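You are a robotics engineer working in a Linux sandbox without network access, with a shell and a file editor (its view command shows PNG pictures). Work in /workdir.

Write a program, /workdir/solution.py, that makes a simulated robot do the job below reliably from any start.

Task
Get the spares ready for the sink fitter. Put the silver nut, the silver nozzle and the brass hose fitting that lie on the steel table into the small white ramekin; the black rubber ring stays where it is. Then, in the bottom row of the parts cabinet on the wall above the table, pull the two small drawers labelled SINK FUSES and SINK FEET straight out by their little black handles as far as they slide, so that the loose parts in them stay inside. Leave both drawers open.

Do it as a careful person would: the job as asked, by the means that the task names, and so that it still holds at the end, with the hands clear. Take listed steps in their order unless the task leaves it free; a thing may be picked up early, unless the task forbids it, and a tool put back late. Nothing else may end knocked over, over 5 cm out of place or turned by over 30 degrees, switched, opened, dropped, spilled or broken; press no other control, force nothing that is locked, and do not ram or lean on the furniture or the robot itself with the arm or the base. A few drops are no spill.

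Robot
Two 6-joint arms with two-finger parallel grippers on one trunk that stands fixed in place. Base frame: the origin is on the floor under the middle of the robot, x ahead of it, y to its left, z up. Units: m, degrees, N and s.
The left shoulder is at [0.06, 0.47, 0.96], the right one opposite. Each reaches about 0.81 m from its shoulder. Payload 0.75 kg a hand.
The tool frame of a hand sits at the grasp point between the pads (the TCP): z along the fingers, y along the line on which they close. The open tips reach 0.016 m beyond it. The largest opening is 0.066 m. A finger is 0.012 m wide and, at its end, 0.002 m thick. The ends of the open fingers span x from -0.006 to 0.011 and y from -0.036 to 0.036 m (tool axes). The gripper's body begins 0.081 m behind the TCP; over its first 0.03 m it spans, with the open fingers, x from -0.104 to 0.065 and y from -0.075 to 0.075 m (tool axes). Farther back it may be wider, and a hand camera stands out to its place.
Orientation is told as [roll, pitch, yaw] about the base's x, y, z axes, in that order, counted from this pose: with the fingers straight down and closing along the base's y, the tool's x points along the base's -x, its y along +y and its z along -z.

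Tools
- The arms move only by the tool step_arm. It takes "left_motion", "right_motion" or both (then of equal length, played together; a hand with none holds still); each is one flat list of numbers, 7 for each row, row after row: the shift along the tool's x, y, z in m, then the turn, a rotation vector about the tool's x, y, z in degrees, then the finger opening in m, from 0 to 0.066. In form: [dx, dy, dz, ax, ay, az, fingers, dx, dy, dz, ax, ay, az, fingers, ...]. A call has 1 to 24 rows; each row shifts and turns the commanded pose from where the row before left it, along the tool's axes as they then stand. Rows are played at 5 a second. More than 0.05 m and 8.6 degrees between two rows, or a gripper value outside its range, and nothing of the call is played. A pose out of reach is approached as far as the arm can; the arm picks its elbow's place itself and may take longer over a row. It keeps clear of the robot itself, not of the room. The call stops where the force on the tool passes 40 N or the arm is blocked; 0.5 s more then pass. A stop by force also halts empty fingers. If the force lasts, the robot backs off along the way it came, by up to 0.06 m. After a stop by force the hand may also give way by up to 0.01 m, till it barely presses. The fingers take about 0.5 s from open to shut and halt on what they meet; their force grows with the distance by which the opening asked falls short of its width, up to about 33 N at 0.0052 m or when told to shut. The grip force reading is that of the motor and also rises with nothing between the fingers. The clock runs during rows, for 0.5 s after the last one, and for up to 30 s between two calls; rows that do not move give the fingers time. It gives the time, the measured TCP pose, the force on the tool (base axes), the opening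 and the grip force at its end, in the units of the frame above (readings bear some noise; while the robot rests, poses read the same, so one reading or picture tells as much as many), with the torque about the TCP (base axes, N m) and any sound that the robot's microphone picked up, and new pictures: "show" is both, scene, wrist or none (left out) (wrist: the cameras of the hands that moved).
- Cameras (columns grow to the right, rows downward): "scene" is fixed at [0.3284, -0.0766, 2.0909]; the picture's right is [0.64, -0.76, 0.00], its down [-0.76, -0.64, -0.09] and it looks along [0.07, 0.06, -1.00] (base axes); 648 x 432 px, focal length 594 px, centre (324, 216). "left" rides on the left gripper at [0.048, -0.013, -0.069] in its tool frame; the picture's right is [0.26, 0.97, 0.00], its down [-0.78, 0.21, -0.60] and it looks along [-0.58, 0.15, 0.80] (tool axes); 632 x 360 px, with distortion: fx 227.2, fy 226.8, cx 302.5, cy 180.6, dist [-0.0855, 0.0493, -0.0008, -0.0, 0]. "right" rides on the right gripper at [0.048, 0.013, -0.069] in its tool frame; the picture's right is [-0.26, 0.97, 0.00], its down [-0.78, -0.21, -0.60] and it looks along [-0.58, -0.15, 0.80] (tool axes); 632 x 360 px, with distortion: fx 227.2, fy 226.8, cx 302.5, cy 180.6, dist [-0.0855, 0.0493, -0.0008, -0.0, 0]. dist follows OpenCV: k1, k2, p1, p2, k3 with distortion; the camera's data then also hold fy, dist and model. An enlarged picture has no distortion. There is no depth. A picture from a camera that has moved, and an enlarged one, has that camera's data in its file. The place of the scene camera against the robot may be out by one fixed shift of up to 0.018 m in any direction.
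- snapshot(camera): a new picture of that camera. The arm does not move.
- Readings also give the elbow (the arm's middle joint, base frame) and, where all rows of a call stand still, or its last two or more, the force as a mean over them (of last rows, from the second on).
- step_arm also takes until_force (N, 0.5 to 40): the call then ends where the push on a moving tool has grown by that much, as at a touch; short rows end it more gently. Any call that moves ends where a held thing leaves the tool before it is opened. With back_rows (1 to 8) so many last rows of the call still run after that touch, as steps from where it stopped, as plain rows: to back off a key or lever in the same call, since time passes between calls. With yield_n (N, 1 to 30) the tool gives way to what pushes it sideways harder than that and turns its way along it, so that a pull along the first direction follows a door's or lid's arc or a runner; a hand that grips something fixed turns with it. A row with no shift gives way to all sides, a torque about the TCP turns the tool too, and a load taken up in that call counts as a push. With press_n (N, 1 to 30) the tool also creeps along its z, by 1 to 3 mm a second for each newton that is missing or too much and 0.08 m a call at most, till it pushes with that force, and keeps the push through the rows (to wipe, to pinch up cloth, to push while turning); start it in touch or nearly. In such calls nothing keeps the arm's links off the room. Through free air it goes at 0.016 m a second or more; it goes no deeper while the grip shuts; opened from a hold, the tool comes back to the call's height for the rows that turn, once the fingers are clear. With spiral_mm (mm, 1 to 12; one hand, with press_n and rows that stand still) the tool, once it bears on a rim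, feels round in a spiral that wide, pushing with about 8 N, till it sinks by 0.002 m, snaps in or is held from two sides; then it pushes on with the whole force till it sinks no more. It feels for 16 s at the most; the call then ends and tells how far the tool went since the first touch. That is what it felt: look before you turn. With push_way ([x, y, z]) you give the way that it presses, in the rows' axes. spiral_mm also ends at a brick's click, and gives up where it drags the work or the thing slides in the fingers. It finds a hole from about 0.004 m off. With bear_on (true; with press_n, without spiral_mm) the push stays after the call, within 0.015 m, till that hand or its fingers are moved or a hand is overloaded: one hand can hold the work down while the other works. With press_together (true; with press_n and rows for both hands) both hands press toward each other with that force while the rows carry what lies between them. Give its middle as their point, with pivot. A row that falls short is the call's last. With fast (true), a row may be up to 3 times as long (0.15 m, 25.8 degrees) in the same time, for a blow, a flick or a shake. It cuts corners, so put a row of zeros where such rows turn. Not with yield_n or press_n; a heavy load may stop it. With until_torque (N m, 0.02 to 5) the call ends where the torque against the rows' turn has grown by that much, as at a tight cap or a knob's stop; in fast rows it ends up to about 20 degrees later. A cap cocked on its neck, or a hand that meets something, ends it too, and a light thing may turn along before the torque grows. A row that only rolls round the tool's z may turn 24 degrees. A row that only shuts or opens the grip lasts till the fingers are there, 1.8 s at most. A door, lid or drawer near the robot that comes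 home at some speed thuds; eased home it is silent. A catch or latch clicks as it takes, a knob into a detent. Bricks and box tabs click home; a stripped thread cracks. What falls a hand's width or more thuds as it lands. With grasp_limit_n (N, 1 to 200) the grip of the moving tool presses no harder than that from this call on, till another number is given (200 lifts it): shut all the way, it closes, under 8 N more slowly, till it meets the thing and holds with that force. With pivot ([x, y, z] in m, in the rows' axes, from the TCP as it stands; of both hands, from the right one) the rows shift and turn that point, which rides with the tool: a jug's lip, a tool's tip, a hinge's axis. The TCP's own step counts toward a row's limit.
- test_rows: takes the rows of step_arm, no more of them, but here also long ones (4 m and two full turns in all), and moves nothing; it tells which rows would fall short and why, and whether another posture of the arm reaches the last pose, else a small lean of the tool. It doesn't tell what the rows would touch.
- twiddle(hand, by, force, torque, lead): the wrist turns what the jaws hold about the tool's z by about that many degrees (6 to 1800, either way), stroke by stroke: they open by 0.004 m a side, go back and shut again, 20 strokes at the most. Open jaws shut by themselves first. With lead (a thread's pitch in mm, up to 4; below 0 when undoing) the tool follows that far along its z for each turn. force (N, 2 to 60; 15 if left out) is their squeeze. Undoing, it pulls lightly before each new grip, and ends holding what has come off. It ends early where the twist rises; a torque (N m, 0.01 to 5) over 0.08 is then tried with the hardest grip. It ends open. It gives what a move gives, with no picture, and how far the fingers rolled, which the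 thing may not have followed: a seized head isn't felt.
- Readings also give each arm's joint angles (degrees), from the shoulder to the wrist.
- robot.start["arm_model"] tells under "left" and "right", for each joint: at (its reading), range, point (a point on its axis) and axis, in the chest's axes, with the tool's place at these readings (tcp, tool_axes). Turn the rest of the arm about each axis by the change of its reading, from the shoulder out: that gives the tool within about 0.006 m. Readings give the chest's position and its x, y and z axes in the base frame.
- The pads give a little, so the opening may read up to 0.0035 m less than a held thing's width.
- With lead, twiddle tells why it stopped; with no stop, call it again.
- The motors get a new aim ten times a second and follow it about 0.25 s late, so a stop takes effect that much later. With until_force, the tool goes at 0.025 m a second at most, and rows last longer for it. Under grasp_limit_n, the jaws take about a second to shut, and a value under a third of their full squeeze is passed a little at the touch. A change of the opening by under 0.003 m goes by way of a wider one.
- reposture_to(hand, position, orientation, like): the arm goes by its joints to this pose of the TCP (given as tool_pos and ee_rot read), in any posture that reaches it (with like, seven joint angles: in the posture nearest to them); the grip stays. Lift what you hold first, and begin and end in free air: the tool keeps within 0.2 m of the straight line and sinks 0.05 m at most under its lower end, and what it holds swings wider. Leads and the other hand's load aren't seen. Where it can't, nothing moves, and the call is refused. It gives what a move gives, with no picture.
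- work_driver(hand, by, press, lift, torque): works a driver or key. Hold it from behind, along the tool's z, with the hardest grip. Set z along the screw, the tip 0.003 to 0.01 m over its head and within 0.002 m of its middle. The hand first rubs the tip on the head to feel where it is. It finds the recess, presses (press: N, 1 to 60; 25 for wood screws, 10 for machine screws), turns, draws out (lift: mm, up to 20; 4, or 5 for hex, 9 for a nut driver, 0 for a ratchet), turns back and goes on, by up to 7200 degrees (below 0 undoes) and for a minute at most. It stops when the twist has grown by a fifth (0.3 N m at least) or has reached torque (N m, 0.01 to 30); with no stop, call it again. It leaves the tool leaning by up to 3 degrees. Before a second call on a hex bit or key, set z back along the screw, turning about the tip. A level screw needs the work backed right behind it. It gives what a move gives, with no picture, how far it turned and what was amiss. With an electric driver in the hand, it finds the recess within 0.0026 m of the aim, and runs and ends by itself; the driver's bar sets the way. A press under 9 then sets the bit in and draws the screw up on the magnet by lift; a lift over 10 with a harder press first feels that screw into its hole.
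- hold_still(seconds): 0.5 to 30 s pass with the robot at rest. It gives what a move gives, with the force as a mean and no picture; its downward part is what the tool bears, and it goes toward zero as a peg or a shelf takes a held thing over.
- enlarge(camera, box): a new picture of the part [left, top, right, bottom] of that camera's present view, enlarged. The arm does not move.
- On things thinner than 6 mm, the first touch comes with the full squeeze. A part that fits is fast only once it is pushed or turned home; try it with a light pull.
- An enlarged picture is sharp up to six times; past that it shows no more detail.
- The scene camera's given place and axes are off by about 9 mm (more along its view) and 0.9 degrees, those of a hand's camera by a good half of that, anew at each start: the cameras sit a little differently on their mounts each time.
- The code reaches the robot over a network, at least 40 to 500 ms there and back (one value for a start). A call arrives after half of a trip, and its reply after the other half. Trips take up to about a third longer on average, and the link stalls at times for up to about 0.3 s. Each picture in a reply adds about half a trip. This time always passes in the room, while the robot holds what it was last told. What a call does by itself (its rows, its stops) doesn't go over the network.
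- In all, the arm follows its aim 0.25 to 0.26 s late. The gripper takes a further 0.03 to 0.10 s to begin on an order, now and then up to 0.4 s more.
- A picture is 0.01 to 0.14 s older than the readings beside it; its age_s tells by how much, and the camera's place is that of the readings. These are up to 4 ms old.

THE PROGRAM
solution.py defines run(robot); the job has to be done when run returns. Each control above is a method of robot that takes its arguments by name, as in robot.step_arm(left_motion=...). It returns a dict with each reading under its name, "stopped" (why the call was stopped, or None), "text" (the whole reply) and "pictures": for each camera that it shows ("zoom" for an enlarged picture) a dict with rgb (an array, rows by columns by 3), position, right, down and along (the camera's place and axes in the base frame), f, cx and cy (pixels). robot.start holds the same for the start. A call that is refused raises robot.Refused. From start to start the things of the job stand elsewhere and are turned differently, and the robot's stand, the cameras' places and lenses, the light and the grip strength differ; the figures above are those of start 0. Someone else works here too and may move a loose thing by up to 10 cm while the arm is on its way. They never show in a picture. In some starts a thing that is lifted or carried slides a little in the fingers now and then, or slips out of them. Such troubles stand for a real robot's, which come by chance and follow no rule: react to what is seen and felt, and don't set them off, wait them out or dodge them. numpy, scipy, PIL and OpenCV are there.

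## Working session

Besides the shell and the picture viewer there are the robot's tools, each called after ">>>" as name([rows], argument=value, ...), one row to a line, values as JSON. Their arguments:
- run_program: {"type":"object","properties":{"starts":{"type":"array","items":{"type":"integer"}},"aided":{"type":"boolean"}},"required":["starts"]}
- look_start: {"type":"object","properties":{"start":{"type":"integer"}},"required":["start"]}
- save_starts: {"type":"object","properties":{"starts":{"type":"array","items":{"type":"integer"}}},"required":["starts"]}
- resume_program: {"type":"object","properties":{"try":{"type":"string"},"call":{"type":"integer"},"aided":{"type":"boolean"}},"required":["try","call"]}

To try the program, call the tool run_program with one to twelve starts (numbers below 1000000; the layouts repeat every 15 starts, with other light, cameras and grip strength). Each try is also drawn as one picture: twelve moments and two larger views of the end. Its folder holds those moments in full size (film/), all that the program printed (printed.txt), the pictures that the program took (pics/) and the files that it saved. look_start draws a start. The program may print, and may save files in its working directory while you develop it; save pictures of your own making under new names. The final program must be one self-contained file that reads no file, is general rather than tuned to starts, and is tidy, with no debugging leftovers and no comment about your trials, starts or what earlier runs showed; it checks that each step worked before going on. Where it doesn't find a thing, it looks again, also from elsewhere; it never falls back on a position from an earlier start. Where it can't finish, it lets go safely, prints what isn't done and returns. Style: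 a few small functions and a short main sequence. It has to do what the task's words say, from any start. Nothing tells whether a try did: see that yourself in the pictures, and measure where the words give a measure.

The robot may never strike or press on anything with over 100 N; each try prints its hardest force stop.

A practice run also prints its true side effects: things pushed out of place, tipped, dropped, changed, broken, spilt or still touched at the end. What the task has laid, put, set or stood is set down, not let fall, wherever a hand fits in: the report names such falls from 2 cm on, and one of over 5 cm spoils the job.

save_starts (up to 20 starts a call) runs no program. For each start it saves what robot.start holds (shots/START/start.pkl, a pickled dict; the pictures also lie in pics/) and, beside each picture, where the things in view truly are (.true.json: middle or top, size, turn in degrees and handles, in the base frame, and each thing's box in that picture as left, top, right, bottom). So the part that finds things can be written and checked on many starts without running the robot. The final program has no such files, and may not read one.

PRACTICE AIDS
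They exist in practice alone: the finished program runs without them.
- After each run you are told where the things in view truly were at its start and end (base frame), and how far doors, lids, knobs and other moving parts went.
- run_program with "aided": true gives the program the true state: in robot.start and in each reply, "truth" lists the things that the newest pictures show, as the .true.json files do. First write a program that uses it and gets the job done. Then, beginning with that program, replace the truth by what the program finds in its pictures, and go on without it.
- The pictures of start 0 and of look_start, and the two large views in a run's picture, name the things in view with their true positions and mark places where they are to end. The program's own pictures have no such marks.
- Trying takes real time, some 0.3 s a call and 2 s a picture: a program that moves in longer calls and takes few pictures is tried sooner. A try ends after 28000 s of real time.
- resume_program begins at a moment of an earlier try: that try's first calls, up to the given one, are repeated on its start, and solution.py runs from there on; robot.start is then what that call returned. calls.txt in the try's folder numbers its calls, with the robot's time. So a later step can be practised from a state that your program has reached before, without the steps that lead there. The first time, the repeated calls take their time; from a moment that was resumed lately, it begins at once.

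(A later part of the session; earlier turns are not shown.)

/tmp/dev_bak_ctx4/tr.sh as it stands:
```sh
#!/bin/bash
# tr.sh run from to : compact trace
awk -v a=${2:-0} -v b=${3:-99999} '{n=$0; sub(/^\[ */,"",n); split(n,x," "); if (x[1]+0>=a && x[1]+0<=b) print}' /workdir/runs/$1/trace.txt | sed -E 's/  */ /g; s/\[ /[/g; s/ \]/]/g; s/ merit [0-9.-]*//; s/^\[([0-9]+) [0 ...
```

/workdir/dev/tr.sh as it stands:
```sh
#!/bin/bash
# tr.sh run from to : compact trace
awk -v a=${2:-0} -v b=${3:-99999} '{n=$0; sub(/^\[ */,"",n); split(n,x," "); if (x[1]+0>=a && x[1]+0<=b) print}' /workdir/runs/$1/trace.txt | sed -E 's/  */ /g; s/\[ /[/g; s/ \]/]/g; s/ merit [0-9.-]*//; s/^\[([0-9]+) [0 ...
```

>>> run_program(starts=[216,217,218,219,220,221,222,223,224,225,230], aided=true)

```text
start 216: the program ran to its end; ended at 326 s after 169 calls; force stops 0; side effects: none; picture: runs/014_start216/film.png
truly, at the start (base frame, m): wash arm nut middle [0.426, -0.12, 0.888], turned -110.0 degrees; ramekin middle [0.636, 0.015, 0.901], turned -51.0 degrees; rinse nozzle middle [0.519, 0.001, 0.892], turned -94.0 degrees; hose tail middle [0.495, -0.048, 0.899], turned 81.0 degrees; sink fuses drawer middle [0.689, -0.219, 1.223], slid to -0.0 (shut 0.0, open 0.13); sink feet drawer middle [0.615, -0.293, 1.223], slid to -0.0 (shut 0.0, open 0.13); can crusher ram middle [0.419, -0.518, 1.201], slid to 0.0 (shut 0.0, open 0.112); measuring jug middle [0.479, 0.62, 0.945], turned 45.0 degrees; can crusher lever middle [0.412, -0.511, 1.469], turned to 0.0 degrees (shut 0.0, open 100.0); glass feet drawer middle [0.615, -0.293, 1.308], slid to 0.0 (shut 0.0, open 0.13); sponge middle [0.601, 0.559, 0.896]; pot feet drawer middle [0.615, -0.293, 1.393],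 slid to -0.0 (shut 0.0, open 0.13)
truly, at the end (base frame, m): wash arm nut middle [0.65, 0.011, 0.894], turned -89.0 degrees; ramekin middle [0.64, 0.013, 0.901], turned -51.0 degrees; rinse nozzle middle [0.626, 0.002, 0.902], turned -88.0 degrees; hose tail middle [0.638, 0.038, 0.909], turned 84.0 degrees; sink fuses drawer middle [0.597, -0.127, 1.223], slid to 0.13 (shut 0.0, open 0.13); sink feet drawer middle [0.523, -0.201, 1.223], slid to 0.13 (shut 0.0, open 0.13); levelling foot middle [0.508, -0.172, 1.23], turned 59.0 degrees; can crusher ram middle [0.419, -0.518, 1.201], slid to 0.0 (shut 0.0, open 0.112)
truly, parts that move: sink fuses drawer slides from 0 (shut) to 130 (open) mm: -0 at the start, -0 to 130 on the way, 130 at the end; sink feet drawer slides from 0 (shut) to 130 (open) mm: -0 at the start, -0 to 130 on the way, 130 at the end; can crusher ram slides from 0 (shut) to 112 (open) mm: 0 at the start, 0 to 0 on the way, 0 at the end; can crusher lever turns from 0 (shut) to 100 (open) degrees: 0 at the start, 0 to 0 on the way, 0 at the end; glass feet drawer slides from 0 (shut) to 130 (open) mm: 0 at the start, 0 to 0 on the way, 0 at the end; pot feet drawer slides from 0 (shut) to 130 (open) mm: -0 at the start, -0 to -0 on the way, -0 at the end; sink tails drawer slides from 0 (shut) to 130 (open) mm: 0 at the start, 0 to 0 on the way, 0 at the end; sink seals drawer slides from 0 (shut) to 130 (open) mm: 0 at the start, 0 to 0 on the way, 0 at the end
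All done.

start 217: the program ran to its end; ended at 536 s after 243 calls; force stops 0; side effects: none; picture: runs/014_start217/film.png
truly, at the start (base frame, m): wash arm nut middle [0.532, 0.076, 0.888], turned 160.0 degrees; ramekin middle [0.669, 0.139, 0.901], turned -44.0 degrees; rinse nozzle middle [0.465, -0.03, 0.892], turned -114.0 degrees; hose tail middle [0.646, -0.046, 0.899], turned 56.0 degrees; sink fuses drawer middle [0.618, -0.148, 1.223], slid to -0.0 (shut 0.0, open 0.13); sink feet drawer middle [0.544, -0.222, 1.223], slid to -0.0 (shut 0.0, open 0.13); measuring jug middle [0.408, 0.691, 0.945], turned 45.0 degrees; sponge middle [0.53, 0.629, 0.896]; can crusher ram middle [0.349, -0.448, 1.201], slid to 0.0 (shut 0.0, open 0.112)
truly, at the end (base frame, m): wash arm nut middle [0.689, 0.135, 0.894], turned 171.0 degrees; ramekin middle [0.673, 0.14, 0.901], turned -47.0 degrees; rinse nozzle middle [0.668, 0.152, 0.902], turned -98.0 degrees; hose tail middle [0.66, 0.126, 0.905], turned 55.0 degrees; sink fuses drawer middle [0.526, -0.056, 1.223], slid to 0.13 (shut 0.0, open 0.13); sink feet drawer middle [0.452, -0.13, 1.223], slid to 0.13 (shut 0.0, open 0.13); can crusher ram middle [0.349, -0.448, 1.201], slid to 0.0 (shut 0.0, open 0.112); levelling foot middle [0.437, -0.102, 1.23], turned 59.0 degrees; cartridge fuse middle [0.511, -0.028, 1.227], turned -170.0 degrees
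truly, parts that move: sink fuses drawer slides from 0 (shut) to 130 (open) mm: -0 at the start, -0 to 130 on the way, 130 at the end; sink feet drawer slides from 0 (shut) to 130 (open) mm: -0 at the start, -0 to 130 on the way, 130 at the end; can crusher ram slides from 0 (shut) to 112 (open) mm: 0 at the start, 0 to 0 on the way, 0 at the end; sink tails drawer slides from 0 (shut) to 130 (open) mm: 0 at the start, 0 to 0 on the way, 0 at the end; sink seals drawer slides from 0 (shut) to 130 (open) mm: 0 at the start, 0 to 0 on the way, 0 at the end; sink nuts drawer slides from 0 (shut) to 130 (open) mm: -0 at the start, -0 to -0 on the way, -0 at the end; glass tails drawer slides from 0 (shut) to 130 (open) mm: 0 at the start, 0 to 0 on the way, 0 at the end; glass fuses drawer slides from 0 (shut) to 130 (open) mm: -0 at the start, -0 to -0 on the way, -0 at the end
All done.

start 218: the program did not end by itself; ended at 54 s after 34 calls; force stops 0; side effects: nut is still touched; picture: runs/014_start218/film.png
truly, at the start (base frame, m): wash arm nut middle [0.545, -0.151, 0.888], turned 67.0 degrees; ramekin middle [0.578, -0.052, 0.901], turned 175.0 degrees; rinse nozzle middle [0.49, 0.049, 0.892], turned 18.0 degrees; hose tail middle [0.444, -0.061, 0.899], turned -34.0 degrees; sink fuses drawer middle [0.618, -0.148, 1.223], slid to -0.0 (shut 0.0, open 0.13); sink feet drawer middle [0.544, -0.222, 1.223], slid to -0.0 (shut 0.0, open 0.13); measuring jug middle [0.408, 0.691, 0.945], turned 45.0 degrees; sponge middle [0.53, 0.629, 0.896]; can crusher ram middle [0.349, -0.448, 1.201], slid to 0.0 (shut 0.0, open 0.112)
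truly, at the end (base frame, m): wash arm nut middle [0.491, -0.042, 0.973], turned 73.0 degrees; ramekin middle [0.578, -0.052, 0.901], turned 175.0 degrees; rinse nozzle middle [0.49, 0.049, 0.892], turned 18.0 degrees; hose tail middle [0.444, -0.061, 0.899], turned -34.0 degrees; sink fuses drawer middle [0.618, -0.148, 1.223], slid to -0.0 (shut 0.0, open 0.13); sink feet drawer middle [0.544, -0.222, 1.223], slid to -0.0 (shut 0.0, open 0.13); drain seal middle [0.709, 0.069, 0.883], turned 45.0 degrees; sink tails drawer middle [0.692, -0.074, 1.223], slid to 0.0 (shut 0.0, open 0.13); glass fuses drawer middle [0.618, -0.148, 1.308], slid to -0.0 (shut 0.0, open 0.13); sink seals drawer middle [0.767, 0.001, 1.223], slid to 0.0 (shut 0.0, open 0.13); glass feet drawer middle [0.544, -0.222, 1.308], slid to 0.0 (shut 0.0, open 0.13); glass tails drawer middle [0.692, -0.074, 1.308], slid to 0.0 (shut 0.0, open 0.13); glass seals drawer middle [0.767, 0.001, 1.308], slid to 0.0 (shut 0.0, open 0.13); sink nuts drawer middle [0.841, 0.075, 1.223], slid to -0.0 (shut 0.0, open 0.13); pot fuses drawer middle [0.618, -0.148, 1.393], slid to -0.0 (shut 0.0, open 0.13); pot feet drawer middle [0.544, -0.222, 1.393], slid to -0.0 (shut 0.0, open 0.13)
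truly, parts that move: sink fuses drawer slides from 0 (shut) to 130 (open) mm: -0 at the start, -0 to -0 on the way, -0 at the end; sink feet drawer slides from 0 (shut) to 130 (open) mm: -0 at the start, -0 to -0 on the way, -0 at the end; can crusher ram slides from 0 (shut) to 112 (open) mm: 0 at the start, 0 to 0 on the way, 0 at the end; glass feet drawer slides from 0 (shut) to 130 (open) mm: 0 at the start, 0 to 0 on the way, 0 at the end; sink tails drawer slides from 0 (shut) to 130 (open) mm: 0 at the start, 0 to 0 on the way, 0 at the end; glass fuses drawer slides from 0 (shut) to 130 (open) mm: -0 at the start, -0 to -0 on the way, -0 at the end; pot feet drawer slides from 0 (shut) to 130 (open) mm: -0 at the start, -0 to -0 on the way, -0 at the end; glass tails drawer slides from 0 (shut) to 130 (open) mm: 0 at the start, 0 to 0 on the way, 0 at the end

start 219: the program did not end by itself; ended at 173 s after 106 calls; force stops 0; side effects: none; picture: runs/014_start219/film.png
truly, at the start (base frame, m): wash arm nut middle [0.508, -0.057, 0.888], turned 20.0 degrees; ramekin middle [0.643, 0.072, 0.901], turned -101.0 degrees; rinse nozzle middle [0.579, -0.039, 0.892], turned -123.0 degrees; hose tail middle [0.615, -0.088, 0.899], turned 115.0 degrees; sink fuses drawer middle [0.689, -0.219, 1.223], slid to -0.0 (shut 0.0, open 0.13); sink feet drawer middle [0.615, -0.293, 1.223], slid to -0.0 (shut 0.0, open 0.13); can crusher ram middle [0.419, -0.518, 1.201], slid to 0.0 (shut 0.0, open 0.112); measuring jug middle [0.479, 0.62, 0.945], turned 45.0 degrees; can crusher lever middle [0.412, -0.511, 1.469], turned to 0.0 degrees (shut 0.0, open 100.0); glass feet drawer middle [0.615, -0.293, 1.308], slid to 0.0 (shut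 0.0, open 0.13); sponge middle [0.601, 0.559, 0.896]; pot feet drawer middle [0.615, -0.293, 1.393], slid to -0.0 (shut 0.0, open 0.13); levelling foot middle [0.584, -0.28, 1.485], turned -158.0 degrees
truly, at the end (base frame, m): wash arm nut middle [0.508, -0.057, 0.888], turned 20.0 degrees; ramekin middle [0.643, 0.072, 0.901], turned -101.0 degrees; rinse nozzle middle [0.579, -0.039, 0.892], turned -123.0 degrees; hose tail middle [0.615, -0.088, 0.899], turned 115.0 degrees; sink fuses drawer middle [0.689, -0.219, 1.223], slid to -0.0 (shut 0.0, open 0.13); sink feet drawer middle [0.615, -0.293, 1.223], slid to -0.0 (shut 0.0, open 0.13); drain seal middle [0.828, 0.192, 0.883], turned 45.0 degrees; sink tails drawer middle [0.763, -0.144, 1.223], slid to 0.0 (shut 0.0, open 0.13); can crusher ram middle [0.419, -0.518, 1.201], slid to 0.0 (shut 0.0, open 0.112)
truly, parts that move: sink fuses drawer slides from 0 (shut) to 130 (open) mm: -0 at the start, -0 to -0 on the way, -0 at the end; sink feet drawer slides from 0 (shut) to 130 (open) mm: -0 at the start, -0 to -0 on the way, -0 at the end; can crusher ram slides from 0 (shut) to 112 (open) mm: 0 at the start, 0 to 0 on the way, 0 at the end; can crusher lever turns from 0 (shut) to 100 (open) degrees: 0 at the start, 0 to 0 on the way, 0 at the end; glass feet drawer slides from 0 (shut) to 130 (open) mm: 0 at the start, 0 to 0 on the way, 0 at the end; pot feet drawer slides from 0 (shut) to 130 (open) mm: -0 at the start, -0 to -0 on the way, -0 at the end; sink tails drawer slides from 0 (shut) to 130 (open) mm: 0 at the start, 0 to 0 on the way, 0 at the end; glass fuses drawer slides from 0 (shut) to 130 (open) mm: -0 at the start, -0 to -0 on the way, -0 at the end
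lost sight of the nut
lost sight of the nut
the nut is no longer where it was
lost sight of the nut

start 220: the program did not end by itself; ended at 206 s after 92 calls; force stops 0; side effects: nozzle is still touched; picture: runs/014_start220/film.png
truly, at the start (base frame, m): wash arm nut middle [0.437, 0.016, 0.888], turned 58.0 degrees; ramekin middle [0.554, 0.112, 0.901], turned -137.0 degrees; rinse nozzle middle [0.54, -0.003, 0.892], turned -13.0 degrees; hose tail middle [0.472, -0.059, 0.899], turned -166.0 degrees; sink fuses drawer middle [0.618, -0.148, 1.223], slid to -0.0 (shut 0.0, open 0.13); sink feet drawer middle [0.544, -0.222, 1.223], slid to -0.0 (shut 0.0, open 0.13); measuring jug middle [0.408, 0.691, 0.945], turned 45.0 degrees; sponge middle [0.53, 0.629, 0.896]; can crusher ram middle [0.349, -0.448, 1.201], slid to 0.0 (shut 0.0, open 0.112)
truly, at the end (base frame, m): wash arm nut middle [0.567, 0.102, 0.894], turned 65.0 degrees; ramekin middle [0.558, 0.114, 0.901], turned -142.0 degrees; rinse nozzle middle [0.495, 0.046, 0.969], turned 35.0 degrees; hose tail middle [0.472, -0.059, 0.899], turned -166.0 degrees; sink fuses drawer middle [0.618, -0.148, 1.223], slid to -0.0 (shut 0.0, open 0.13); sink feet drawer middle [0.544, -0.222, 1.223], slid to -0.0 (shut 0.0, open 0.13); drain seal middle [0.663, 0.168, 0.883], turned 45.0 degrees; sink tails drawer middle [0.692, -0.074, 1.223], slid to 0.0 (shut 0.0, open 0.13); can crusher ram middle [0.349, -0.448, 1.201], slid to 0.0 (shut 0.0, open 0.112); sink seals drawer middle [0.767, 0.001, 1.223], slid to 0.0 (shut 0.0, open 0.13); glass fuses drawer middle [0.618, -0.148, 1.308], slid to -0.0 (shut 0.0, open 0.13); glass tails drawer middle [0.692, -0.074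, 1.308], slid to 0.0 (shut 0.0, open 0.13); sink nuts drawer middle [0.841, 0.075, 1.223], slid to -0.0 (shut 0.0, open 0.13); glass feet drawer middle [0.544, -0.222, 1.308], slid to 0.0 (shut 0.0, open 0.13); glass seals drawer middle [0.767, 0.001, 1.308], slid to 0.0 (shut 0.0, open 0.13)
truly, parts that move: sink fuses drawer slides from 0 (shut) to 130 (open) mm: -0 at the start, -0 to -0 on the way, -0 at the end; sink feet drawer slides from 0 (shut) to 130 (open) mm: -0 at the start, -0 to -0 on the way, -0 at the end; can crusher ram slides from 0 (shut) to 112 (open) mm: 0 at the start, 0 to 0 on the way, 0 at the end; sink tails drawer slides from 0 (shut) to 130 (open) mm: 0 at the start, 0 to 0 on the way, 0 at the end; glass fuses drawer slides from 0 (shut) to 130 (open) mm: -0 at the start, -0 to -0 on the way, -0 at the end; sink seals drawer slides from 0 (shut) to 130 (open) mm: 0 at the start, 0 to 0 on the way, 0 at the end; glass feet drawer slides from 0 (shut) to 130 (open) mm: 0 at the start, 0 to 0 on the way, 0 at the end; glass tails drawer slides from 0 (shut) to 130 (open) mm: 0 at the start, 0 to 0 on the way, 0 at the end
lost sight of the ramekin

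start 221: the program ran to its end; ended at 1043 s after 570 calls; force stops 2, the hardest at 40 N; side effects: tail is still touched; tail was dropped, not set down; picture: runs/014_start221/film.png
truly, at the start (base frame, m): wash arm nut middle [0.445, -0.163, 0.888], turned 114.0 degrees; ramekin middle [0.66, -0.045, 0.901], turned -179.0 degrees; rinse nozzle middle [0.54, -0.021, 0.892], turned -13.0 degrees; hose tail middle [0.503, 0.038, 0.899], turned -9.0 degrees; sink fuses drawer middle [0.653, -0.183, 1.223], slid to -0.0 (shut 0.0, open 0.13); sink feet drawer middle [0.579, -0.257, 1.223], slid to -0.0 (shut 0.0, open 0.13); can crusher ram middle [0.384, -0.483, 1.201], slid to 0.0 (shut 0.0, open 0.112); glass feet drawer middle [0.579, -0.257, 1.308], slid to 0.0 (shut 0.0, open 0.13); measuring jug middle [0.443, 0.655, 0.945], turned 45.0 degrees; glass fuses drawer middle [0.653, -0.183, 1.308], slid to -0.0 (shut 0.0, open 0.13); pot feet drawer middle [0.579, -0.257, 1.393], slid to -0.0 (shut 0.0, open 0.13); sponge middle [0.566, 0.594, 0.896]; sink tails drawer middle [0.728, -0.109, 1.223], slid to 0.0 (shut 0.0, open 0.13); pot fuses drawer middle [0.653, -0.183, 1.393], slid to -0.0 (shut 0.0, open 0.13); glass tails drawer middle [0.728, -0.109, 1.308], slid to 0.0 (shut 0.0, open 0.13)
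truly, at the end (base frame, m): wash arm nut middle [0.678, -0.044, 0.894], turned 102.0 degrees; rinse nozzle middle [0.653, -0.058, 0.902], turned -27.0 degrees; hose tail middle [0.093, 0.138, 0.852], turned 93.0 degrees; sink fuses drawer middle [0.562, -0.091, 1.223], slid to 0.13 (shut 0.0, open 0.13); sink feet drawer middle [0.487, -0.166, 1.223], slid to 0.13 (shut 0.0, open 0.13); levelling foot middle [0.473, -0.137, 1.23], turned 59.0 degrees; can crusher ram middle [0.384, -0.483, 1.201], slid to 0.0 (shut 0.0, open 0.112)
truly, parts that move: sink fuses drawer slides from 0 (shut) to 130 (open) mm: -0 at the start, -0 to 130 on the way, 130 at the end; sink feet drawer slides from 0 (shut) to 130 (open) mm: -0 at the start, -0 to 130 on the way, 130 at the end; can crusher ram slides from 0 (shut) to 112 (open) mm: 0 at the start, 0 to 0 on the way, 0 at the end; glass feet drawer slides from 0 (shut) to 130 (open) mm: 0 at the start, 0 to 0 on the way, 0 at the end; glass fuses drawer slides from 0 (shut) to 130 (open) mm: -0 at the start, -0 to -0 on the way, -0 at the end; pot feet drawer slides from 0 (shut) to 130 (open) mm: -0 at the start, -0 to -0 on the way, -0 at the end; sink tails drawer slides from 0 (shut) to 130 (open) mm: 0 at the start, 0 to 0 on the way, 0 at the end; pot fuses drawer slides from 0 (shut) to 130 (open) mm: -0 at the start, -0 to -0 on the way, -0 at the end
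the ramekin is no longer where it was
lost sight of the nozzle
the hose fitting slipped out of the fingers
the hose fitting is nowhere to be seen
the hose fitting is nowhere to be seen
the hose fitting is nowhere to be seen
the hose fitting is nowhere to be seen
Not done: the hose fitting is not in the ramekin.

start 222: the program ran to its end; ended at 374 s after 211 calls; force stops 0; side effects: none; picture: runs/014_start222/film.png
truly, at the start (base frame, m): wash arm nut middle [0.461, -0.218, 0.888], turned 13.0 degrees; ramekin middle [0.485, 0.047, 0.901], turned -18.0 degrees; rinse nozzle middle [0.45, -0.1, 0.892], turned -170.0 degrees; hose tail middle [0.629, -0.122, 0.899], turned -136.0 degrees; sink fuses drawer middle [0.618, -0.148, 1.223], slid to -0.0 (shut 0.0, open 0.13); sink feet drawer middle [0.544, -0.222, 1.223], slid to -0.0 (shut 0.0, open 0.13); measuring jug middle [0.408, 0.691, 0.945], turned 45.0 degrees; sponge middle [0.53, 0.629, 0.896]; can crusher ram middle [0.349, -0.448, 1.201], slid to 0.0 (shut 0.0, open 0.112)
truly, at the end (base frame, m): wash arm nut middle [0.494, 0.059, 0.894], turned 40.0 degrees; ramekin middle [0.488, 0.045, 0.901], turned -18.0 degrees; rinse nozzle middle [0.45, -0.1, 0.892], turned -170.0 degrees; hose tail middle [0.488, 0.027, 0.905], turned -117.0 degrees; sink fuses drawer middle [0.526, -0.056, 1.223], slid to 0.13 (shut 0.0, open 0.13); sink feet drawer middle [0.452, -0.13, 1.223], slid to 0.13 (shut 0.0, open 0.13); can crusher ram middle [0.349, -0.448, 1.201], slid to 0.0 (shut 0.0, open 0.112); levelling foot middle [0.437, -0.101, 1.23], turned 59.0 degrees; cartridge fuse middle [0.511, -0.028, 1.227], turned -170.0 degrees
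truly, parts that move: sink fuses drawer slides from 0 (shut) to 130 (open) mm: -0 at the start, -0 to 130 on the way, 130 at the end; sink feet drawer slides from 0 (shut) to 130 (open) mm: -0 at the start, -0 to 130 on the way, 130 at the end; can crusher ram slides from 0 (shut) to 112 (open) mm: 0 at the start, 0 to 0 on the way, 0 at the end; glass feet drawer slides from 0 (shut) to 130 (open) mm: 0 at the start, 0 to 0 on the way, 0 at the end; glass fuses drawer slides from 0 (shut) to 130 (open) mm: -0 at the start, -0 to -0 on the way, -0 at the end; sink tails drawer slides from 0 (shut) to 130 (open) mm: 0 at the start, 0 to 0 on the way, 0 at the end; pot feet drawer slides from 0 (shut) to 130 (open) mm: -0 at the start, -0 to -0 on the way, -0 at the end; sink seals drawer slides from 0 (shut) to 130 (open) mm: 0 at the start, 0 to 0 on the way, 0 at the end
the nozzle is no longer where it was
the nozzle is no longer where it was
the nozzle is no longer where it was
the nozzle is no longer where it was
the nozzle is no longer where it was
Not done: the nozzle is not in the ramekin.

start 223: the program ran to its end; ended at 380 s after 187 calls; force stops 1, the hardest at 40 N; side effects: none; picture: runs/014_start223/film.png
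truly, at the start (base frame, m): wash arm nut middle [0.377, -0.142, 0.888], turned 21.0 degrees; ramekin middle [0.67, -0.047, 0.901], turned -65.0 degrees; rinse nozzle middle [0.521, -0.002, 0.892], turned 30.0 degrees; hose tail middle [0.598, -0.153, 0.899], turned -169.0 degrees; sink fuses drawer middle [0.653, -0.183, 1.223], slid to -0.0 (shut 0.0, open 0.13); sink feet drawer middle [0.579, -0.257, 1.223], slid to -0.0 (shut 0.0, open 0.13); can crusher ram middle [0.384, -0.483, 1.201], slid to 0.0 (shut 0.0, open 0.112); glass feet drawer middle [0.579, -0.257, 1.308], slid to 0.0 (shut 0.0, open 0.13); measuring jug middle [0.443, 0.655, 0.945], turned 45.0 degrees; glass fuses drawer middle [0.653, -0.183, 1.308], slid to -0.0 (shut 0.0, open 0.13); pot feet drawer middle [0.579, -0.257, 1.393], slid to -0.0 (shut 0.0, open 0.13); sponge middle [0.566, 0.594, 0.896]; sink tails drawer middle [0.728, -0.109, 1.223], slid to 0.0 (shut 0.0, open 0.13); pot fuses drawer middle [0.653, -0.183, 1.393], slid to -0.0 (shut 0.0, open 0.13); glass tails drawer middle [0.728, -0.109, 1.308], slid to 0.0 (shut 0.0, open 0.13)
truly, at the end (base frame, m): ramekin middle [0.674, -0.047, 0.901], turned -65.0 degrees; rinse nozzle middle [0.691, -0.06, 0.896], turned 141.0 degrees; hose tail middle [0.641, -0.062, 0.941], turned -170.0 degrees; sink fuses drawer middle [0.562, -0.091, 1.223], slid to 0.13 (shut 0.0, open 0.13); sink feet drawer middle [0.487, -0.166, 1.223], slid to 0.13 (shut 0.0, open 0.13); levelling foot middle [0.473, -0.137, 1.23], turned 59.0 degrees; can crusher ram middle [0.384, -0.483, 1.201], slid to 0.0 (shut 0.0, open 0.112)
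truly, parts that move: sink fuses drawer slides from 0 (shut) to 130 (open) mm: -0 at the start, -0 to 130 on the way, 130 at the end; sink feet drawer slides from 0 (shut) to 130 (open) mm: -0 at the start, -0 to 130 on the way, 130 at the end; can crusher ram slides from 0 (shut) to 112 (open) mm: 0 at the start, 0 to 0 on the way, 0 at the end; glass feet drawer slides from 0 (shut) to 130 (open) mm: 0 at the start, 0 to 0 on the way, 0 at the end; glass fuses drawer slides from 0 (shut) to 130 (open) mm: -0 at the start, -0 to -0 on the way, -0 at the end; pot feet drawer slides from 0 (shut) to 130 (open) mm: -0 at the start, -0 to -0 on the way, -0 at the end; sink tails drawer slides from 0 (shut) to 130 (open) mm: 0 at the start, 0 to 0 on the way, 0 at the end; pot fuses drawer slides from 0 (shut) to 130 (open) mm: -0 at the start, -0 to -0 on the way, -0 at the end
the right arm can't reach into the ramekin
All done.

start 224: the program ran to its end; ended at 441 s after 220 calls; force stops 0; side effects: none; picture: runs/014_start224/film.png
truly, at the start (base frame, m): wash arm nut middle [0.421, -0.151, 0.888], turned -136.0 degrees; ramekin middle [0.564, 0.015, 0.901], turned 48.0 degrees; rinse nozzle middle [0.494, -0.127, 0.892], turned 121.0 degrees; hose tail middle [0.348, -0.095, 0.899], turned 177.0 degrees; sink fuses drawer middle [0.618, -0.148, 1.223], slid to -0.0 (shut 0.0, open 0.13); sink feet drawer middle [0.544, -0.222, 1.223], slid to -0.0 (shut 0.0, open 0.13); measuring jug middle [0.408, 0.691, 0.945], turned 45.0 degrees; sponge middle [0.53, 0.629, 0.896]; can crusher ram middle [0.349, -0.448, 1.201], slid to 0.0 (shut 0.0, open 0.112)
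truly, at the end (base frame, m): ramekin middle [0.564, 0.023, 0.901], turned 49.0 degrees; rinse nozzle middle [0.573, 0.039, 0.898], turned 137.0 degrees; hose tail middle [0.546, 0.026, 0.905], turned -149.0 degrees; sink fuses drawer middle [0.526, -0.056, 1.223], slid to 0.13 (shut 0.0, open 0.13); sink feet drawer middle [0.452, -0.13, 1.223], slid to 0.13 (shut 0.0, open 0.13); can crusher ram middle [0.349, -0.448, 1.201], slid to 0.0 (shut 0.0, open 0.112); levelling foot middle [0.437, -0.102, 1.23], turned 59.0 degrees; cartridge fuse middle [0.511, -0.028, 1.227], turned -170.0 degrees
truly, parts that move: sink fuses drawer slides from 0 (shut) to 130 (open) mm: -0 at the start, -0 to 130 on the way, 130 at the end; sink feet drawer slides from 0 (shut) to 130 (open) mm: -0 at the start, -0 to 130 on the way, 130 at the end; can crusher ram slides from 0 (shut) to 112 (open) mm: 0 at the start, 0 to 0 on the way, 0 at the end; glass feet drawer slides from 0 (shut) to 130 (open) mm: 0 at the start, 0 to 0 on the way, 0 at the end; glass fuses drawer slides from 0 (shut) to 130 (open) mm: -0 at the start, -0 to -0 on the way, -0 at the end; sink tails drawer slides from 0 (shut) to 130 (open) mm: 0 at the start, 0 to 0 on the way, 0 at the end; pot feet drawer slides from 0 (shut) to 130 (open) mm: -0 at the start, -0 to -0 on the way, -0 at the end; sink seals drawer slides from 0 (shut) to 130 (open) mm: 0 at the start, 0 to 0 on the way, 0 at the end
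the ramekin is no longer where it was
All done.

start 225: the program did not end by itself; ended at 183 s after 109 calls; force stops 0; side effects: tail is still touched; picture: runs/014_start225/film.png
truly, at the start (base frame, m): wash arm nut middle [0.391, -0.103, 0.888], turned 12.0 degrees; ramekin middle [0.607, 0.069, 0.901], turned 56.0 degrees; rinse nozzle middle [0.543, 0.163, 0.892], turned 50.0 degrees; hose tail middle [0.52, -0.115, 0.899], turned 121.0 degrees; sink fuses drawer middle [0.618, -0.148, 1.223], slid to -0.0 (shut 0.0, open 0.13); sink feet drawer middle [0.544, -0.222, 1.223], slid to -0.0 (shut 0.0, open 0.13); measuring jug middle [0.408, 0.691, 0.945], turned 45.0 degrees; sponge middle [0.53, 0.629, 0.896]; can crusher ram middle [0.349, -0.448, 1.201], slid to 0.0 (shut 0.0, open 0.112)
truly, at the end (base frame, m): wash arm nut middle [0.625, 0.062, 0.894], turned 45.0 degrees; ramekin middle [0.611, 0.071, 0.901], turned 56.0 degrees; rinse nozzle middle [0.615, 0.087, 0.898], turned 45.0 degrees; hose tail middle [0.535, 0.067, 0.976], turned 128.0 degrees; sink fuses drawer middle [0.618, -0.148, 1.223], slid to -0.0 (shut 0.0, open 0.13); sink feet drawer middle [0.544, -0.222, 1.223], slid to -0.0 (shut 0.0, open 0.13); sink tails drawer middle [0.692, -0.074, 1.223], slid to 0.0 (shut 0.0, open 0.13); sink seals drawer middle [0.767, 0.001, 1.223], slid to 0.0 (shut 0.0, open 0.13); can crusher ram middle [0.349, -0.448, 1.201], slid to 0.0 (shut 0.0, open 0.112); glass tails drawer middle [0.692, -0.074, 1.308], slid to 0.0 (shut 0.0, open 0.13); glass fuses drawer middle [0.618, -0.148, 1.308], slid to -0.0 (shut 0.0, open 0.13); glass seals drawer middle [0.767, 0.001, 1.308], slid to 0.0 (shut 0.0, open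 0.13); glass feet drawer middle [0.544, -0.222, 1.308], slid to 0.0 (shut 0.0, open 0.13); pot tails drawer middle [0.692, -0.074, 1.393], slid to 0.0 (shut 0.0, open 0.13)
truly, parts that move: sink fuses drawer slides from 0 (shut) to 130 (open) mm: -0 at the start, -0 to -0 on the way, -0 at the end; sink feet drawer slides from 0 (shut) to 130 (open) mm: -0 at the start, -0 to -0 on the way, -0 at the end; can crusher ram slides from 0 (shut) to 112 (open) mm: 0 at the start, 0 to 0 on the way, 0 at the end; sink tails drawer slides from 0 (shut) to 130 (open) mm: 0 at the start, 0 to 0 on the way, 0 at the end; glass feet drawer slides from 0 (shut) to 130 (open) mm: 0 at the start, 0 to 0 on the way, 0 at the end; glass fuses drawer slides from 0 (shut) to 130 (open) mm: -0 at the start, -0 to -0 on the way, -0 at the end; sink seals drawer slides from 0 (shut) to 130 (open) mm: 0 at the start, 0 to 0 on the way, 0 at the end; glass tails drawer slides from 0 (shut) to 130 (open) mm: 0 at the start, 0 to 0 on the way, 0 at the end

start 230: the program ran to its end; ended at 548 s after 341 calls; force stops 6, the hardest at 40 N; side effects: none; picture: runs/014_start230/film.png
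truly, at the start (base frame, m): wash arm nut middle [0.344, -0.102, 0.888], turned 46.0 degrees; ramekin middle [0.635, 0.023, 0.901], turned 132.0 degrees; rinse nozzle middle [0.556, -0.059, 0.892], turned 87.0 degrees; hose tail middle [0.443, -0.073, 0.899], turned 161.0 degrees; sink fuses drawer middle [0.618, -0.148, 1.223], slid to -0.0 (shut 0.0, open 0.13); sink feet drawer middle [0.544, -0.222, 1.223], slid to -0.0 (shut 0.0, open 0.13); can crusher ram middle [0.349, -0.448, 1.201], slid to 0.0 (shut 0.0, open 0.112); measuring jug middle [0.408, 0.691, 0.945], turned 45.0 degrees; sponge middle [0.53, 0.629, 0.896]; glass feet drawer middle [0.544, -0.222, 1.308], slid to 0.0 (shut 0.0, open 0.13)
truly, at the end (base frame, m): wash arm nut middle [0.648, 0.022, 0.894], turned 80.0 degrees; ramekin middle [0.636, 0.022, 0.901], turned 132.0 degrees; rinse nozzle middle [0.639, 0.002, 0.895], turned 82.0 degrees; hose tail middle [0.616, 0.027, 0.908], turned -175.0 degrees; sink fuses drawer middle [0.526, -0.056, 1.223], slid to 0.13 (shut 0.0, open 0.13); sink feet drawer middle [0.452, -0.13, 1.223], slid to 0.13 (shut 0.0, open 0.13); can crusher ram middle [0.349, -0.448, 1.201], slid to 0.0 (shut 0.0, open 0.112); levelling foot middle [0.437, -0.102, 1.23], turned 59.0 degrees
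truly, parts that move: sink fuses drawer slides from 0 (shut) to 130 (open) mm: -0 at the start, -0 to 130 on the way, 130 at the end; sink feet drawer slides from 0 (shut) to 130 (open) mm: -0 at the start, -0 to 130 on the way, 130 at the end; can crusher ram slides from 0 (shut) to 112 (open) mm: 0 at the start, 0 to 0 on the way, 0 at the end; glass feet drawer slides from 0 (shut) to 130 (open) mm: 0 at the start, 0 to 0 on the way, 0 at the end; sink tails drawer slides from 0 (shut) to 130 (open) mm: 0 at the start, 0 to 0 on the way, 0 at the end; sink seals drawer slides from 0 (shut) to 130 (open) mm: 0 at the start, 0 to 0 on the way, 0 at the end; sink nuts drawer slides from 0 (shut) to 130 (open) mm: -0 at the start, -0 to -0 on the way, -0 at the end; glass seals drawer slides from 0 (shut) to 130 (open) mm: 0 at the start, 0 to 0 on the way, 0 at the end
lost sight of the nut
lost sight of the nut
Not done: SINK FUSES is not fully open.
```

```bash
cd /workdir/runs; for s in 218 219 220 225; do echo == $s; ls 014_start$s; tail -5 014_start$s/printed.txt; tail -3 014_start$s/calls.txt; tail -3 014_start$s/trace.txt; done; dmesg 2>/dev/null | tail; free -m; cat /sys/fs/cgroup/memory.events 2>/dev/null; cat /sys/fs/cgroup/memory.max /sys/fs/cgroup/memory.peak
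```

```text
== 218
calls.txt
film
film.png
pics
printed.txt
solution.py
trace.txt
32 53.6 s step_arm
33 53.7 s enlarge
34 53.9 s enlarge
[ 33   53.6]   sight#9 ramekin n=1 score 0.51 merit 3.8  shift [ 2.5 -1.7 -2.7] tilt 0.3
[ 33   53.6]   found True shift [-5.2 -7.2  2.1] twist 2.0
[ 34   53.6]   sight#10 nut n=1 score 0.43 merit 3.5  shift [-1.8 -2.   0.7] tilt 7.9
== 219
calls.txt
film
film.png
pics
printed.txt
solution.py
trace.txt
lost sight of the nut
lost sight of the nut
the nut is no longer where it was
lost sight of the nut
104 169.8 s step_arm
105 171.2 s step_arm
106 172.5 s step_arm
[100  163.3]   sight#25 nut n=1 score 0.49 merit 4.3  shift [-1.5 -4.9  0.4] tilt 1.1
[102  167.5]   settle True calls 2 miss [-1.2 -1.1 -2.6] deg 0.4 lead [-1.5 -1.5 30.2] F [16.9, -19.5, -2.5] w 0.046 bend 58
[103  167.5]   sight#26 nut n=1 score 0.35 merit 2.6  shift [-0.7  0.5 -0.2] tilt 0.3
== 220
calls.txt
film
film.png
pics
printed.txt
solution.py
trace.txt
lost sight of the ramekin
90 205.3 s step_arm
91 205.6 s enlarge
92 206.1 s enlarge
[ 91  205.3]   sight#25 ramekin n=1 score 0.57 merit 4.6  shift [ 6.2 11.4  2. ] tilt 1.9
[ 91  205.3]   found True shift [-10.4 -12.    4.8] twist 1.7
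[ 92  205.3]   sight#26 nozzle n=1 score 0.60 merit 6.2  shift [-0.7  0.   0. ] tilt 7.3
== 225
calls.txt
film
film.png
pics
printed.txt
solution.py
trace.txt
107 182.4 s step_arm
108 182.5 s enlarge
109 182.8 s enlarge
[108  182.4]   sight#30 ramekin n=1 score 0.47 merit 3.4  shift [-8.7  0.6 -3.7] tilt 0.9
[108  182.4]   found True shift [-0.5 -8.6  8.4] twist 1.5
[109  182.4]   sight#31 hose fitting n=1 score 0.36 merit 3.3  shift [-2.4  3.4 -0.4] tilt 33.9
               total        used        free      shared  buff/cache   available
Mem:            3984         327        3517          13         361        3657
Swap:              0           0           0cat: /sys/fs/cgroup/memory.max: No such file or directory
cat: /sys/fs/cgroup/memory.peak: No such file or directory
```

```bash
cd /workdir/dev; ./tr.sh 014_start221 | grep -E "survey|PRINT|LETGO|==|release plan|lower|STOP|SOUND|found|REJ|back_off" | head -120
```

```text
1 back_off right [-35.1 34.9 -1.1]
13 survey#0 cpu 6s rame 0.43 e[-3 -16]; ring 0.71; nut 0.62 e[2 -17]; hose 0.52 e[4 -17]; nozz 0.60 e[3 -18]
13 == pick_up right ['nut']
17 found True shift [0 -0 1.8] twist 3.8
28 survey#3 cpu 6s rame 0.44 e[-0 -19]; ring 0.72; nut 0.62 e[2 -17]; hose 0.53 e[4 -17]; nozz 0.60 e[3 -18]
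30 found True shift [0.1 -24 2] twist 3.3
40 == put_in_ramekin right []
42 sight#8 ramekin n=1 score 0.30 REJECTED shift [28.5 5.5 -8.6] tilt 5.5
42 found False shift [1.5 -22.9 0] twist 3.7
52 survey#9 cpu 1s | MISSING ['ramekin']
52 == put_on_table right []
55 == set_down right []
58 lower miss [0.6 1.3 3.2] lead [-0.3 1 3.9] F [-1.5, -1.1, -2.8] w 0.014 bend 98
60 PRINT the ramekin is no longer where it was
71 survey#11 cpu 5s rame 0.42 e[-2 -16]; ring 0.71; nut 0.70 e[1 -17]; hose 0.52 e[4 -17]; nozz 0.60 e[3 -18]
71 == pick_up right ['nut']
74 found True shift [1.4 -24.4 2.2] twist 3.3
88 == put_in_ramekin right []
90 found True shift [-16 -24.6 11.5] twist 5.4
91 release plan fall 13 slot [18.7 9.7] held [16.3 -0.6 23.1] at [666.3 -57.8 928.6] pitch 30 q [36 70 31 -18 17 15]
94 release plan fall 16 slot [19.2 9.9] held [17.3 -0.6 21.4] at [666.5 -57.8 931.3] pitch 25 q [37 65 39 -27 12 25]
99 lower miss [-0.1 -0.8 -0.6] lead [-0.5 0.7 13.9] F [2.9, 3.3, -0.2] w 0.0143 bend 40
99 LETGO nut believed [15.9 7.1] gap 15 tilt 26 true [17 6] gap 12 tilt 27
112 survey#23 cpu 6s rame 0.39 e[-2 -18]; ring 0.72; nut 0.55 IN t24 e[6 -19]; hose 0.52 e[4 -17]; nozz 0.60 e[3 -18]
112 == pick_up right ['nozzle']
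115 found True shift [13 -26.6 0.9] twist 4.3
129 sight#28 nozzle n=1 score 0.26 REJECTED shift [-0.7 -0.2 -1.3] tilt 10.4
129 PRINT lost sight of the nozzle
140 survey#29 cpu 7s rame 0.41 e[-1 -19]; ring 0.71; nut 0.55 IN e[4 -20]; hose 0.52 e[4 -17]; nozz 0.60 e[3 -18]
140 == pick_up right ['nozzle']
143 found True shift [13.3 -26.8 1.4] twist 4.7
159 == put_in_ramekin right []
161 found True shift [-5.7 -28 3.7] twist 3.9
162 release plan fall 15 slot [-5.9 -14.5] held [20.1 -0.8 27.4] at [648.7 -84.9 934.2] pitch 35 q [33 61 43 18 21 -26]
164 STOP stopped in row 12 (right hand): the force on the tool passed its limit at 40 N (the readings are from after the stop) (hand on the other arm); the commanded pose is now the measured one | 
168 release plan fall 15 slot [-10.7 -15.2] held [20.3 -0.6 27.1] at [646.3 -83.5 933.6] pitch 40 q [34 61 39 9 30 -18]
173 lower miss [0 1.3 -3.7] lead [0.4 -1.3 8.3] F [-1.6, 0.0, 0.4] w 0.0124 bend 36
173 LETGO nozzle believed [-12.2 -14.9] gap 11 tilt 6 true [-8 -12] gap 8 tilt 8
187 survey#40 cpu 9s rame 0.40 e[-1 -19]; ring 0.72; nut 0.55 IN e[4 -19]; hose 0.52 e[4 -17]; nozz 0.45 IN t28 e[-2 -19]
187 == pick_up right ['hose fitting']
190 found True shift [1.4 -33.7 2.3] twist 3.3
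217 == put_in_ramekin right []
219 found True shift [9.3 -27 -7.4] twist 2.8
220 release plan fall 9 slot [-2.9 22.8] held [28.5 -0.8 29.3] at [654.3 -56.4 933.3] pitch 25 q [30 66 35 61 34 -74]
222 STOP stopped in row 18 (right hand): the held thing left the tool; the commanded pose is now the measured one | 
222 PRINT the hose fitting slipped out of the fingers
233 survey#50 cpu 27s rame 0.40 e[-1 -20]; ring 0.72; nut 0.56 IN e[4 -19]; nozz 0.45 IN t28 e[0 -19] | MISSING ['hose fitting']
233 == scout ['hose fitting']
235 sight#51 hose fitting n=3 score 0.17 REJECTED shift [-23.4 9.3 -1.5] tilt 0.7
236 sight#52 hose fitting n=27 score 0.23 REJECTED shift [28.5 -61.6 -13.4] tilt 95.5
236 found False shift [9.3 -27 -7.4] twist 2.8
238 sight#53 hose fitting n=3 score 0.17 REJECTED shift [-40.1 15.6 -23.9] tilt 11.7
239 sight#54 hose fitting n=27 score 0.20 REJECTED shift [-18.9 -52.8 -23.7] tilt 90.3
239 found False shift [9.3 -27 -7.4] twist 2.8
241 sight#55 hose fitting n=3 score 0.15 REJECTED shift [24.8 -62.1 -19] tilt 12.6
242 sight#56 hose fitting n=27 score 0.20 REJECTED shift [-50.3 -60.8 -20.2] tilt 96.4
242 found False shift [9.3 -27 -7.4] twist 2.8
246 sight#58 hose fitting n=3 score 0.17 REJECTED shift [-52.4 -40.8 20.6] tilt 5.7
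247 sight#59 hose fitting n=27 score 0.34 REJECTED shift [-32.1 -12.7 3.9] tilt 107.9
247 found False shift [0 0 0] twist 0.0
250 sight#60 hose fitting n=3 score 0.19 REJECTED shift [67.5 -24.3 -21.4] tilt 17.0
251 sight#61 hose fitting n=27 score 0.22 REJECTED shift [55.3 -44.8 -22.8] tilt 85.1
251 found False shift [9.3 -27 -7.4] twist 2.8
253 sight#62 hose fitting n=3 score 0.17 REJECTED shift [1.7 44.3 22.6] tilt 15.2
254 sight#63 hose fitting n=27 score 0.20 REJECTED shift [-11.2 56.7 11.7] tilt 100.7
254 found False shift [9.3 -27 -7.4] twist 2.8
257 sight#64 hose fitting n=3 score 0.21 REJECTED shift [-36.4 -50.9 24.3] tilt 13.1
258 sight#65 hose fitting n=27 score 0.36 REJECTED shift [60.7 -52.7 30.6] tilt 170.2
258 found False shift [0 0 0] twist 0.0
260 sight#66 hose fitting n=3 score 0.18 REJECTED shift [45.8 -18.5 16.6] tilt 11.0
261 sight#67 hose fitting n=27 score 0.22 REJECTED shift [65 -49.9 24.1] tilt 100.2
261 found False shift [0 0 0] twist 0.0
264 sight#68 hose fitting n=3 score 0.14 REJECTED shift [34.8 23.2 26.6] tilt 14.7
265 sight#69 hose fitting n=27 score 0.21 REJECTED shift [63.8 -45 -24.1] tilt 89.2
265 found False shift [9.3 -27 -7.4] twist 2.8
267 sight#70 hose fitting n=3 score 0.17 REJECTED shift [51 -8.5 26.5] tilt 5.0
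268 sight#71 hose fitting n=27 score 0.27 REJECTED shift [4.7 52.4 30.4] tilt 167.7
268 found False shift [9.3 -27 -7.4] twist 2.8
271 sight#72 hose fitting n=3 score 0.18 REJECTED shift [57.9 -17.5 -20.2] tilt 1.9
272 sight#73 hose fitting n=27 score 0.21 REJECTED shift [33 -9.3 1.6] tilt 101.7
272 found False shift [0 0 0] twist 0.0
274 sight#74 hose fitting n=3 score 0.26 REJECTED shift [55.3 -60.5 24.5] tilt 5.3
275 sight#75 hose fitting n=27 score 0.28 REJECTED shift [27.9 -64.8 12.8] tilt 96.3
275 found False shift [0 0 0] twist 0.0
277 sight#76 hose fitting n=3 score 0.18 REJECTED shift [18.1 -38.3 22] tilt 11.6
278 sight#77 hose fitting n=27 score 0.25 REJECTED shift [43.7 -54.6 26.8] tilt 101.2
278 found False shift [0 0 0] twist 0.0
280 sight#78 hose fitting n=3 score 0.30 REJECTED shift [24.6 -48.6 22.7] tilt 11.7
281 sight#79 hose fitting n=27 score 0.32 REJECTED shift [52.3 -60.4 27] tilt 171.2
281 found False shift [0 0 0] twist 0.0
283 sight#80 hose fitting n=3 score 0.18 REJECTED shift [24.4 13.1 -18.2] tilt 7.3
284 sight#81 hose fitting n=27 score 0.32 REJECTED shift [48.4 -5.8 -13.1] tilt 106.0
284 found False shift [0 0 0] twist 0.0
286 sight#82 hose fitting n=3 score 0.19 REJECTED shift [-55.6 -37.2 7.4] tilt 8.9
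287 sight#83 hose fitting n=27 score 0.31 REJECTED shift [-38.8 -41 -1.7] tilt 106.0
287 found False shift [0 0 0] twist 0.0
289 sight#84 hose fitting n=3 score 0.19 REJECTED shift [0.3 60.9 6.9] tilt 16.1
290 sight#85 hose fitting n=27 score 0.28 REJECTED shift [58.8 -2 26.6] tilt 96.5
290 found False shift [0 0 0] twist 0.0
290 PRINT the hose fitting is nowhere to be seen
301 survey#86 cpu 25s rame 0.38 e[-1 -19]; ring 0.71; nut 0.56 IN e[4 -19]; nozz 0.45 IN t28 e[-1 -19] | MISSING ['hose fitting']
301 == scout ['hose fitting']
303 sight#87 hose fitting n=3 score 0.18 REJECTED shift [22.2 -44.7 14.1] tilt 11.7
304 sight#88 hose fitting n=27 score 0.27 REJECTED shift [4.4 -65.1 -1.7] tilt 91.5
304 found False shift [9.3 -27 -7.4] twist 2.8
306 sight#89 hose fitting n=3 score 0.19 REJECTED shift [-38.6 16.7 -25.6] tilt 13.2
307 sight#90 hose fitting n=27 score 0.19 REJECTED shift [-41 -55.2 -31.6] tilt 98.2
307 found False shift [9.3 -27 -7.4] twist 2.8
309 sight#91 hose fitting n=3 score 0.14 REJECTED shift [8.4 -43.7 -20.6] tilt 16.7
310 sight#92 hose fitting n=27 score 0.18 REJECTED shift [-8.4 -52.7 2] tilt 164.2
310 found False shift [9.3 -27 -7.4] twist 2.8
313 sight#93 hose fitting n=3 score 0.18 REJECTED shift [-43.6 -58.1 23] tilt 2.7
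314 sight#94 hose fitting n=27 score 0.42 REJECTED shift [-17.4 -51.7 -26.7] tilt 111.7
314 found False shift [0 0 0] twist 0.0
317 sight#95 hose fitting n=3 score 0.14 REJECTED shift [-0.1 -56.9 -16.8] tilt 12.7
318 sight#96 hose fitting n=27 score 0.27 REJECTED shift [63.7 -46.7 -24.6] tilt 112.3
318 found False shift [9.3 -27 -7.4] twist 2.8
320 sight#97 hose fitting n=3 score 0.18 REJECTED shift [15.1 65.8 22.9] tilt 4.8
321 sight#98 hose fitting n=27 score 0.20 REJECTED shift [49.9 53.7 25.5] tilt 101.5
321 found False shift [9.3 -27 -7.4] twist 2.8
```

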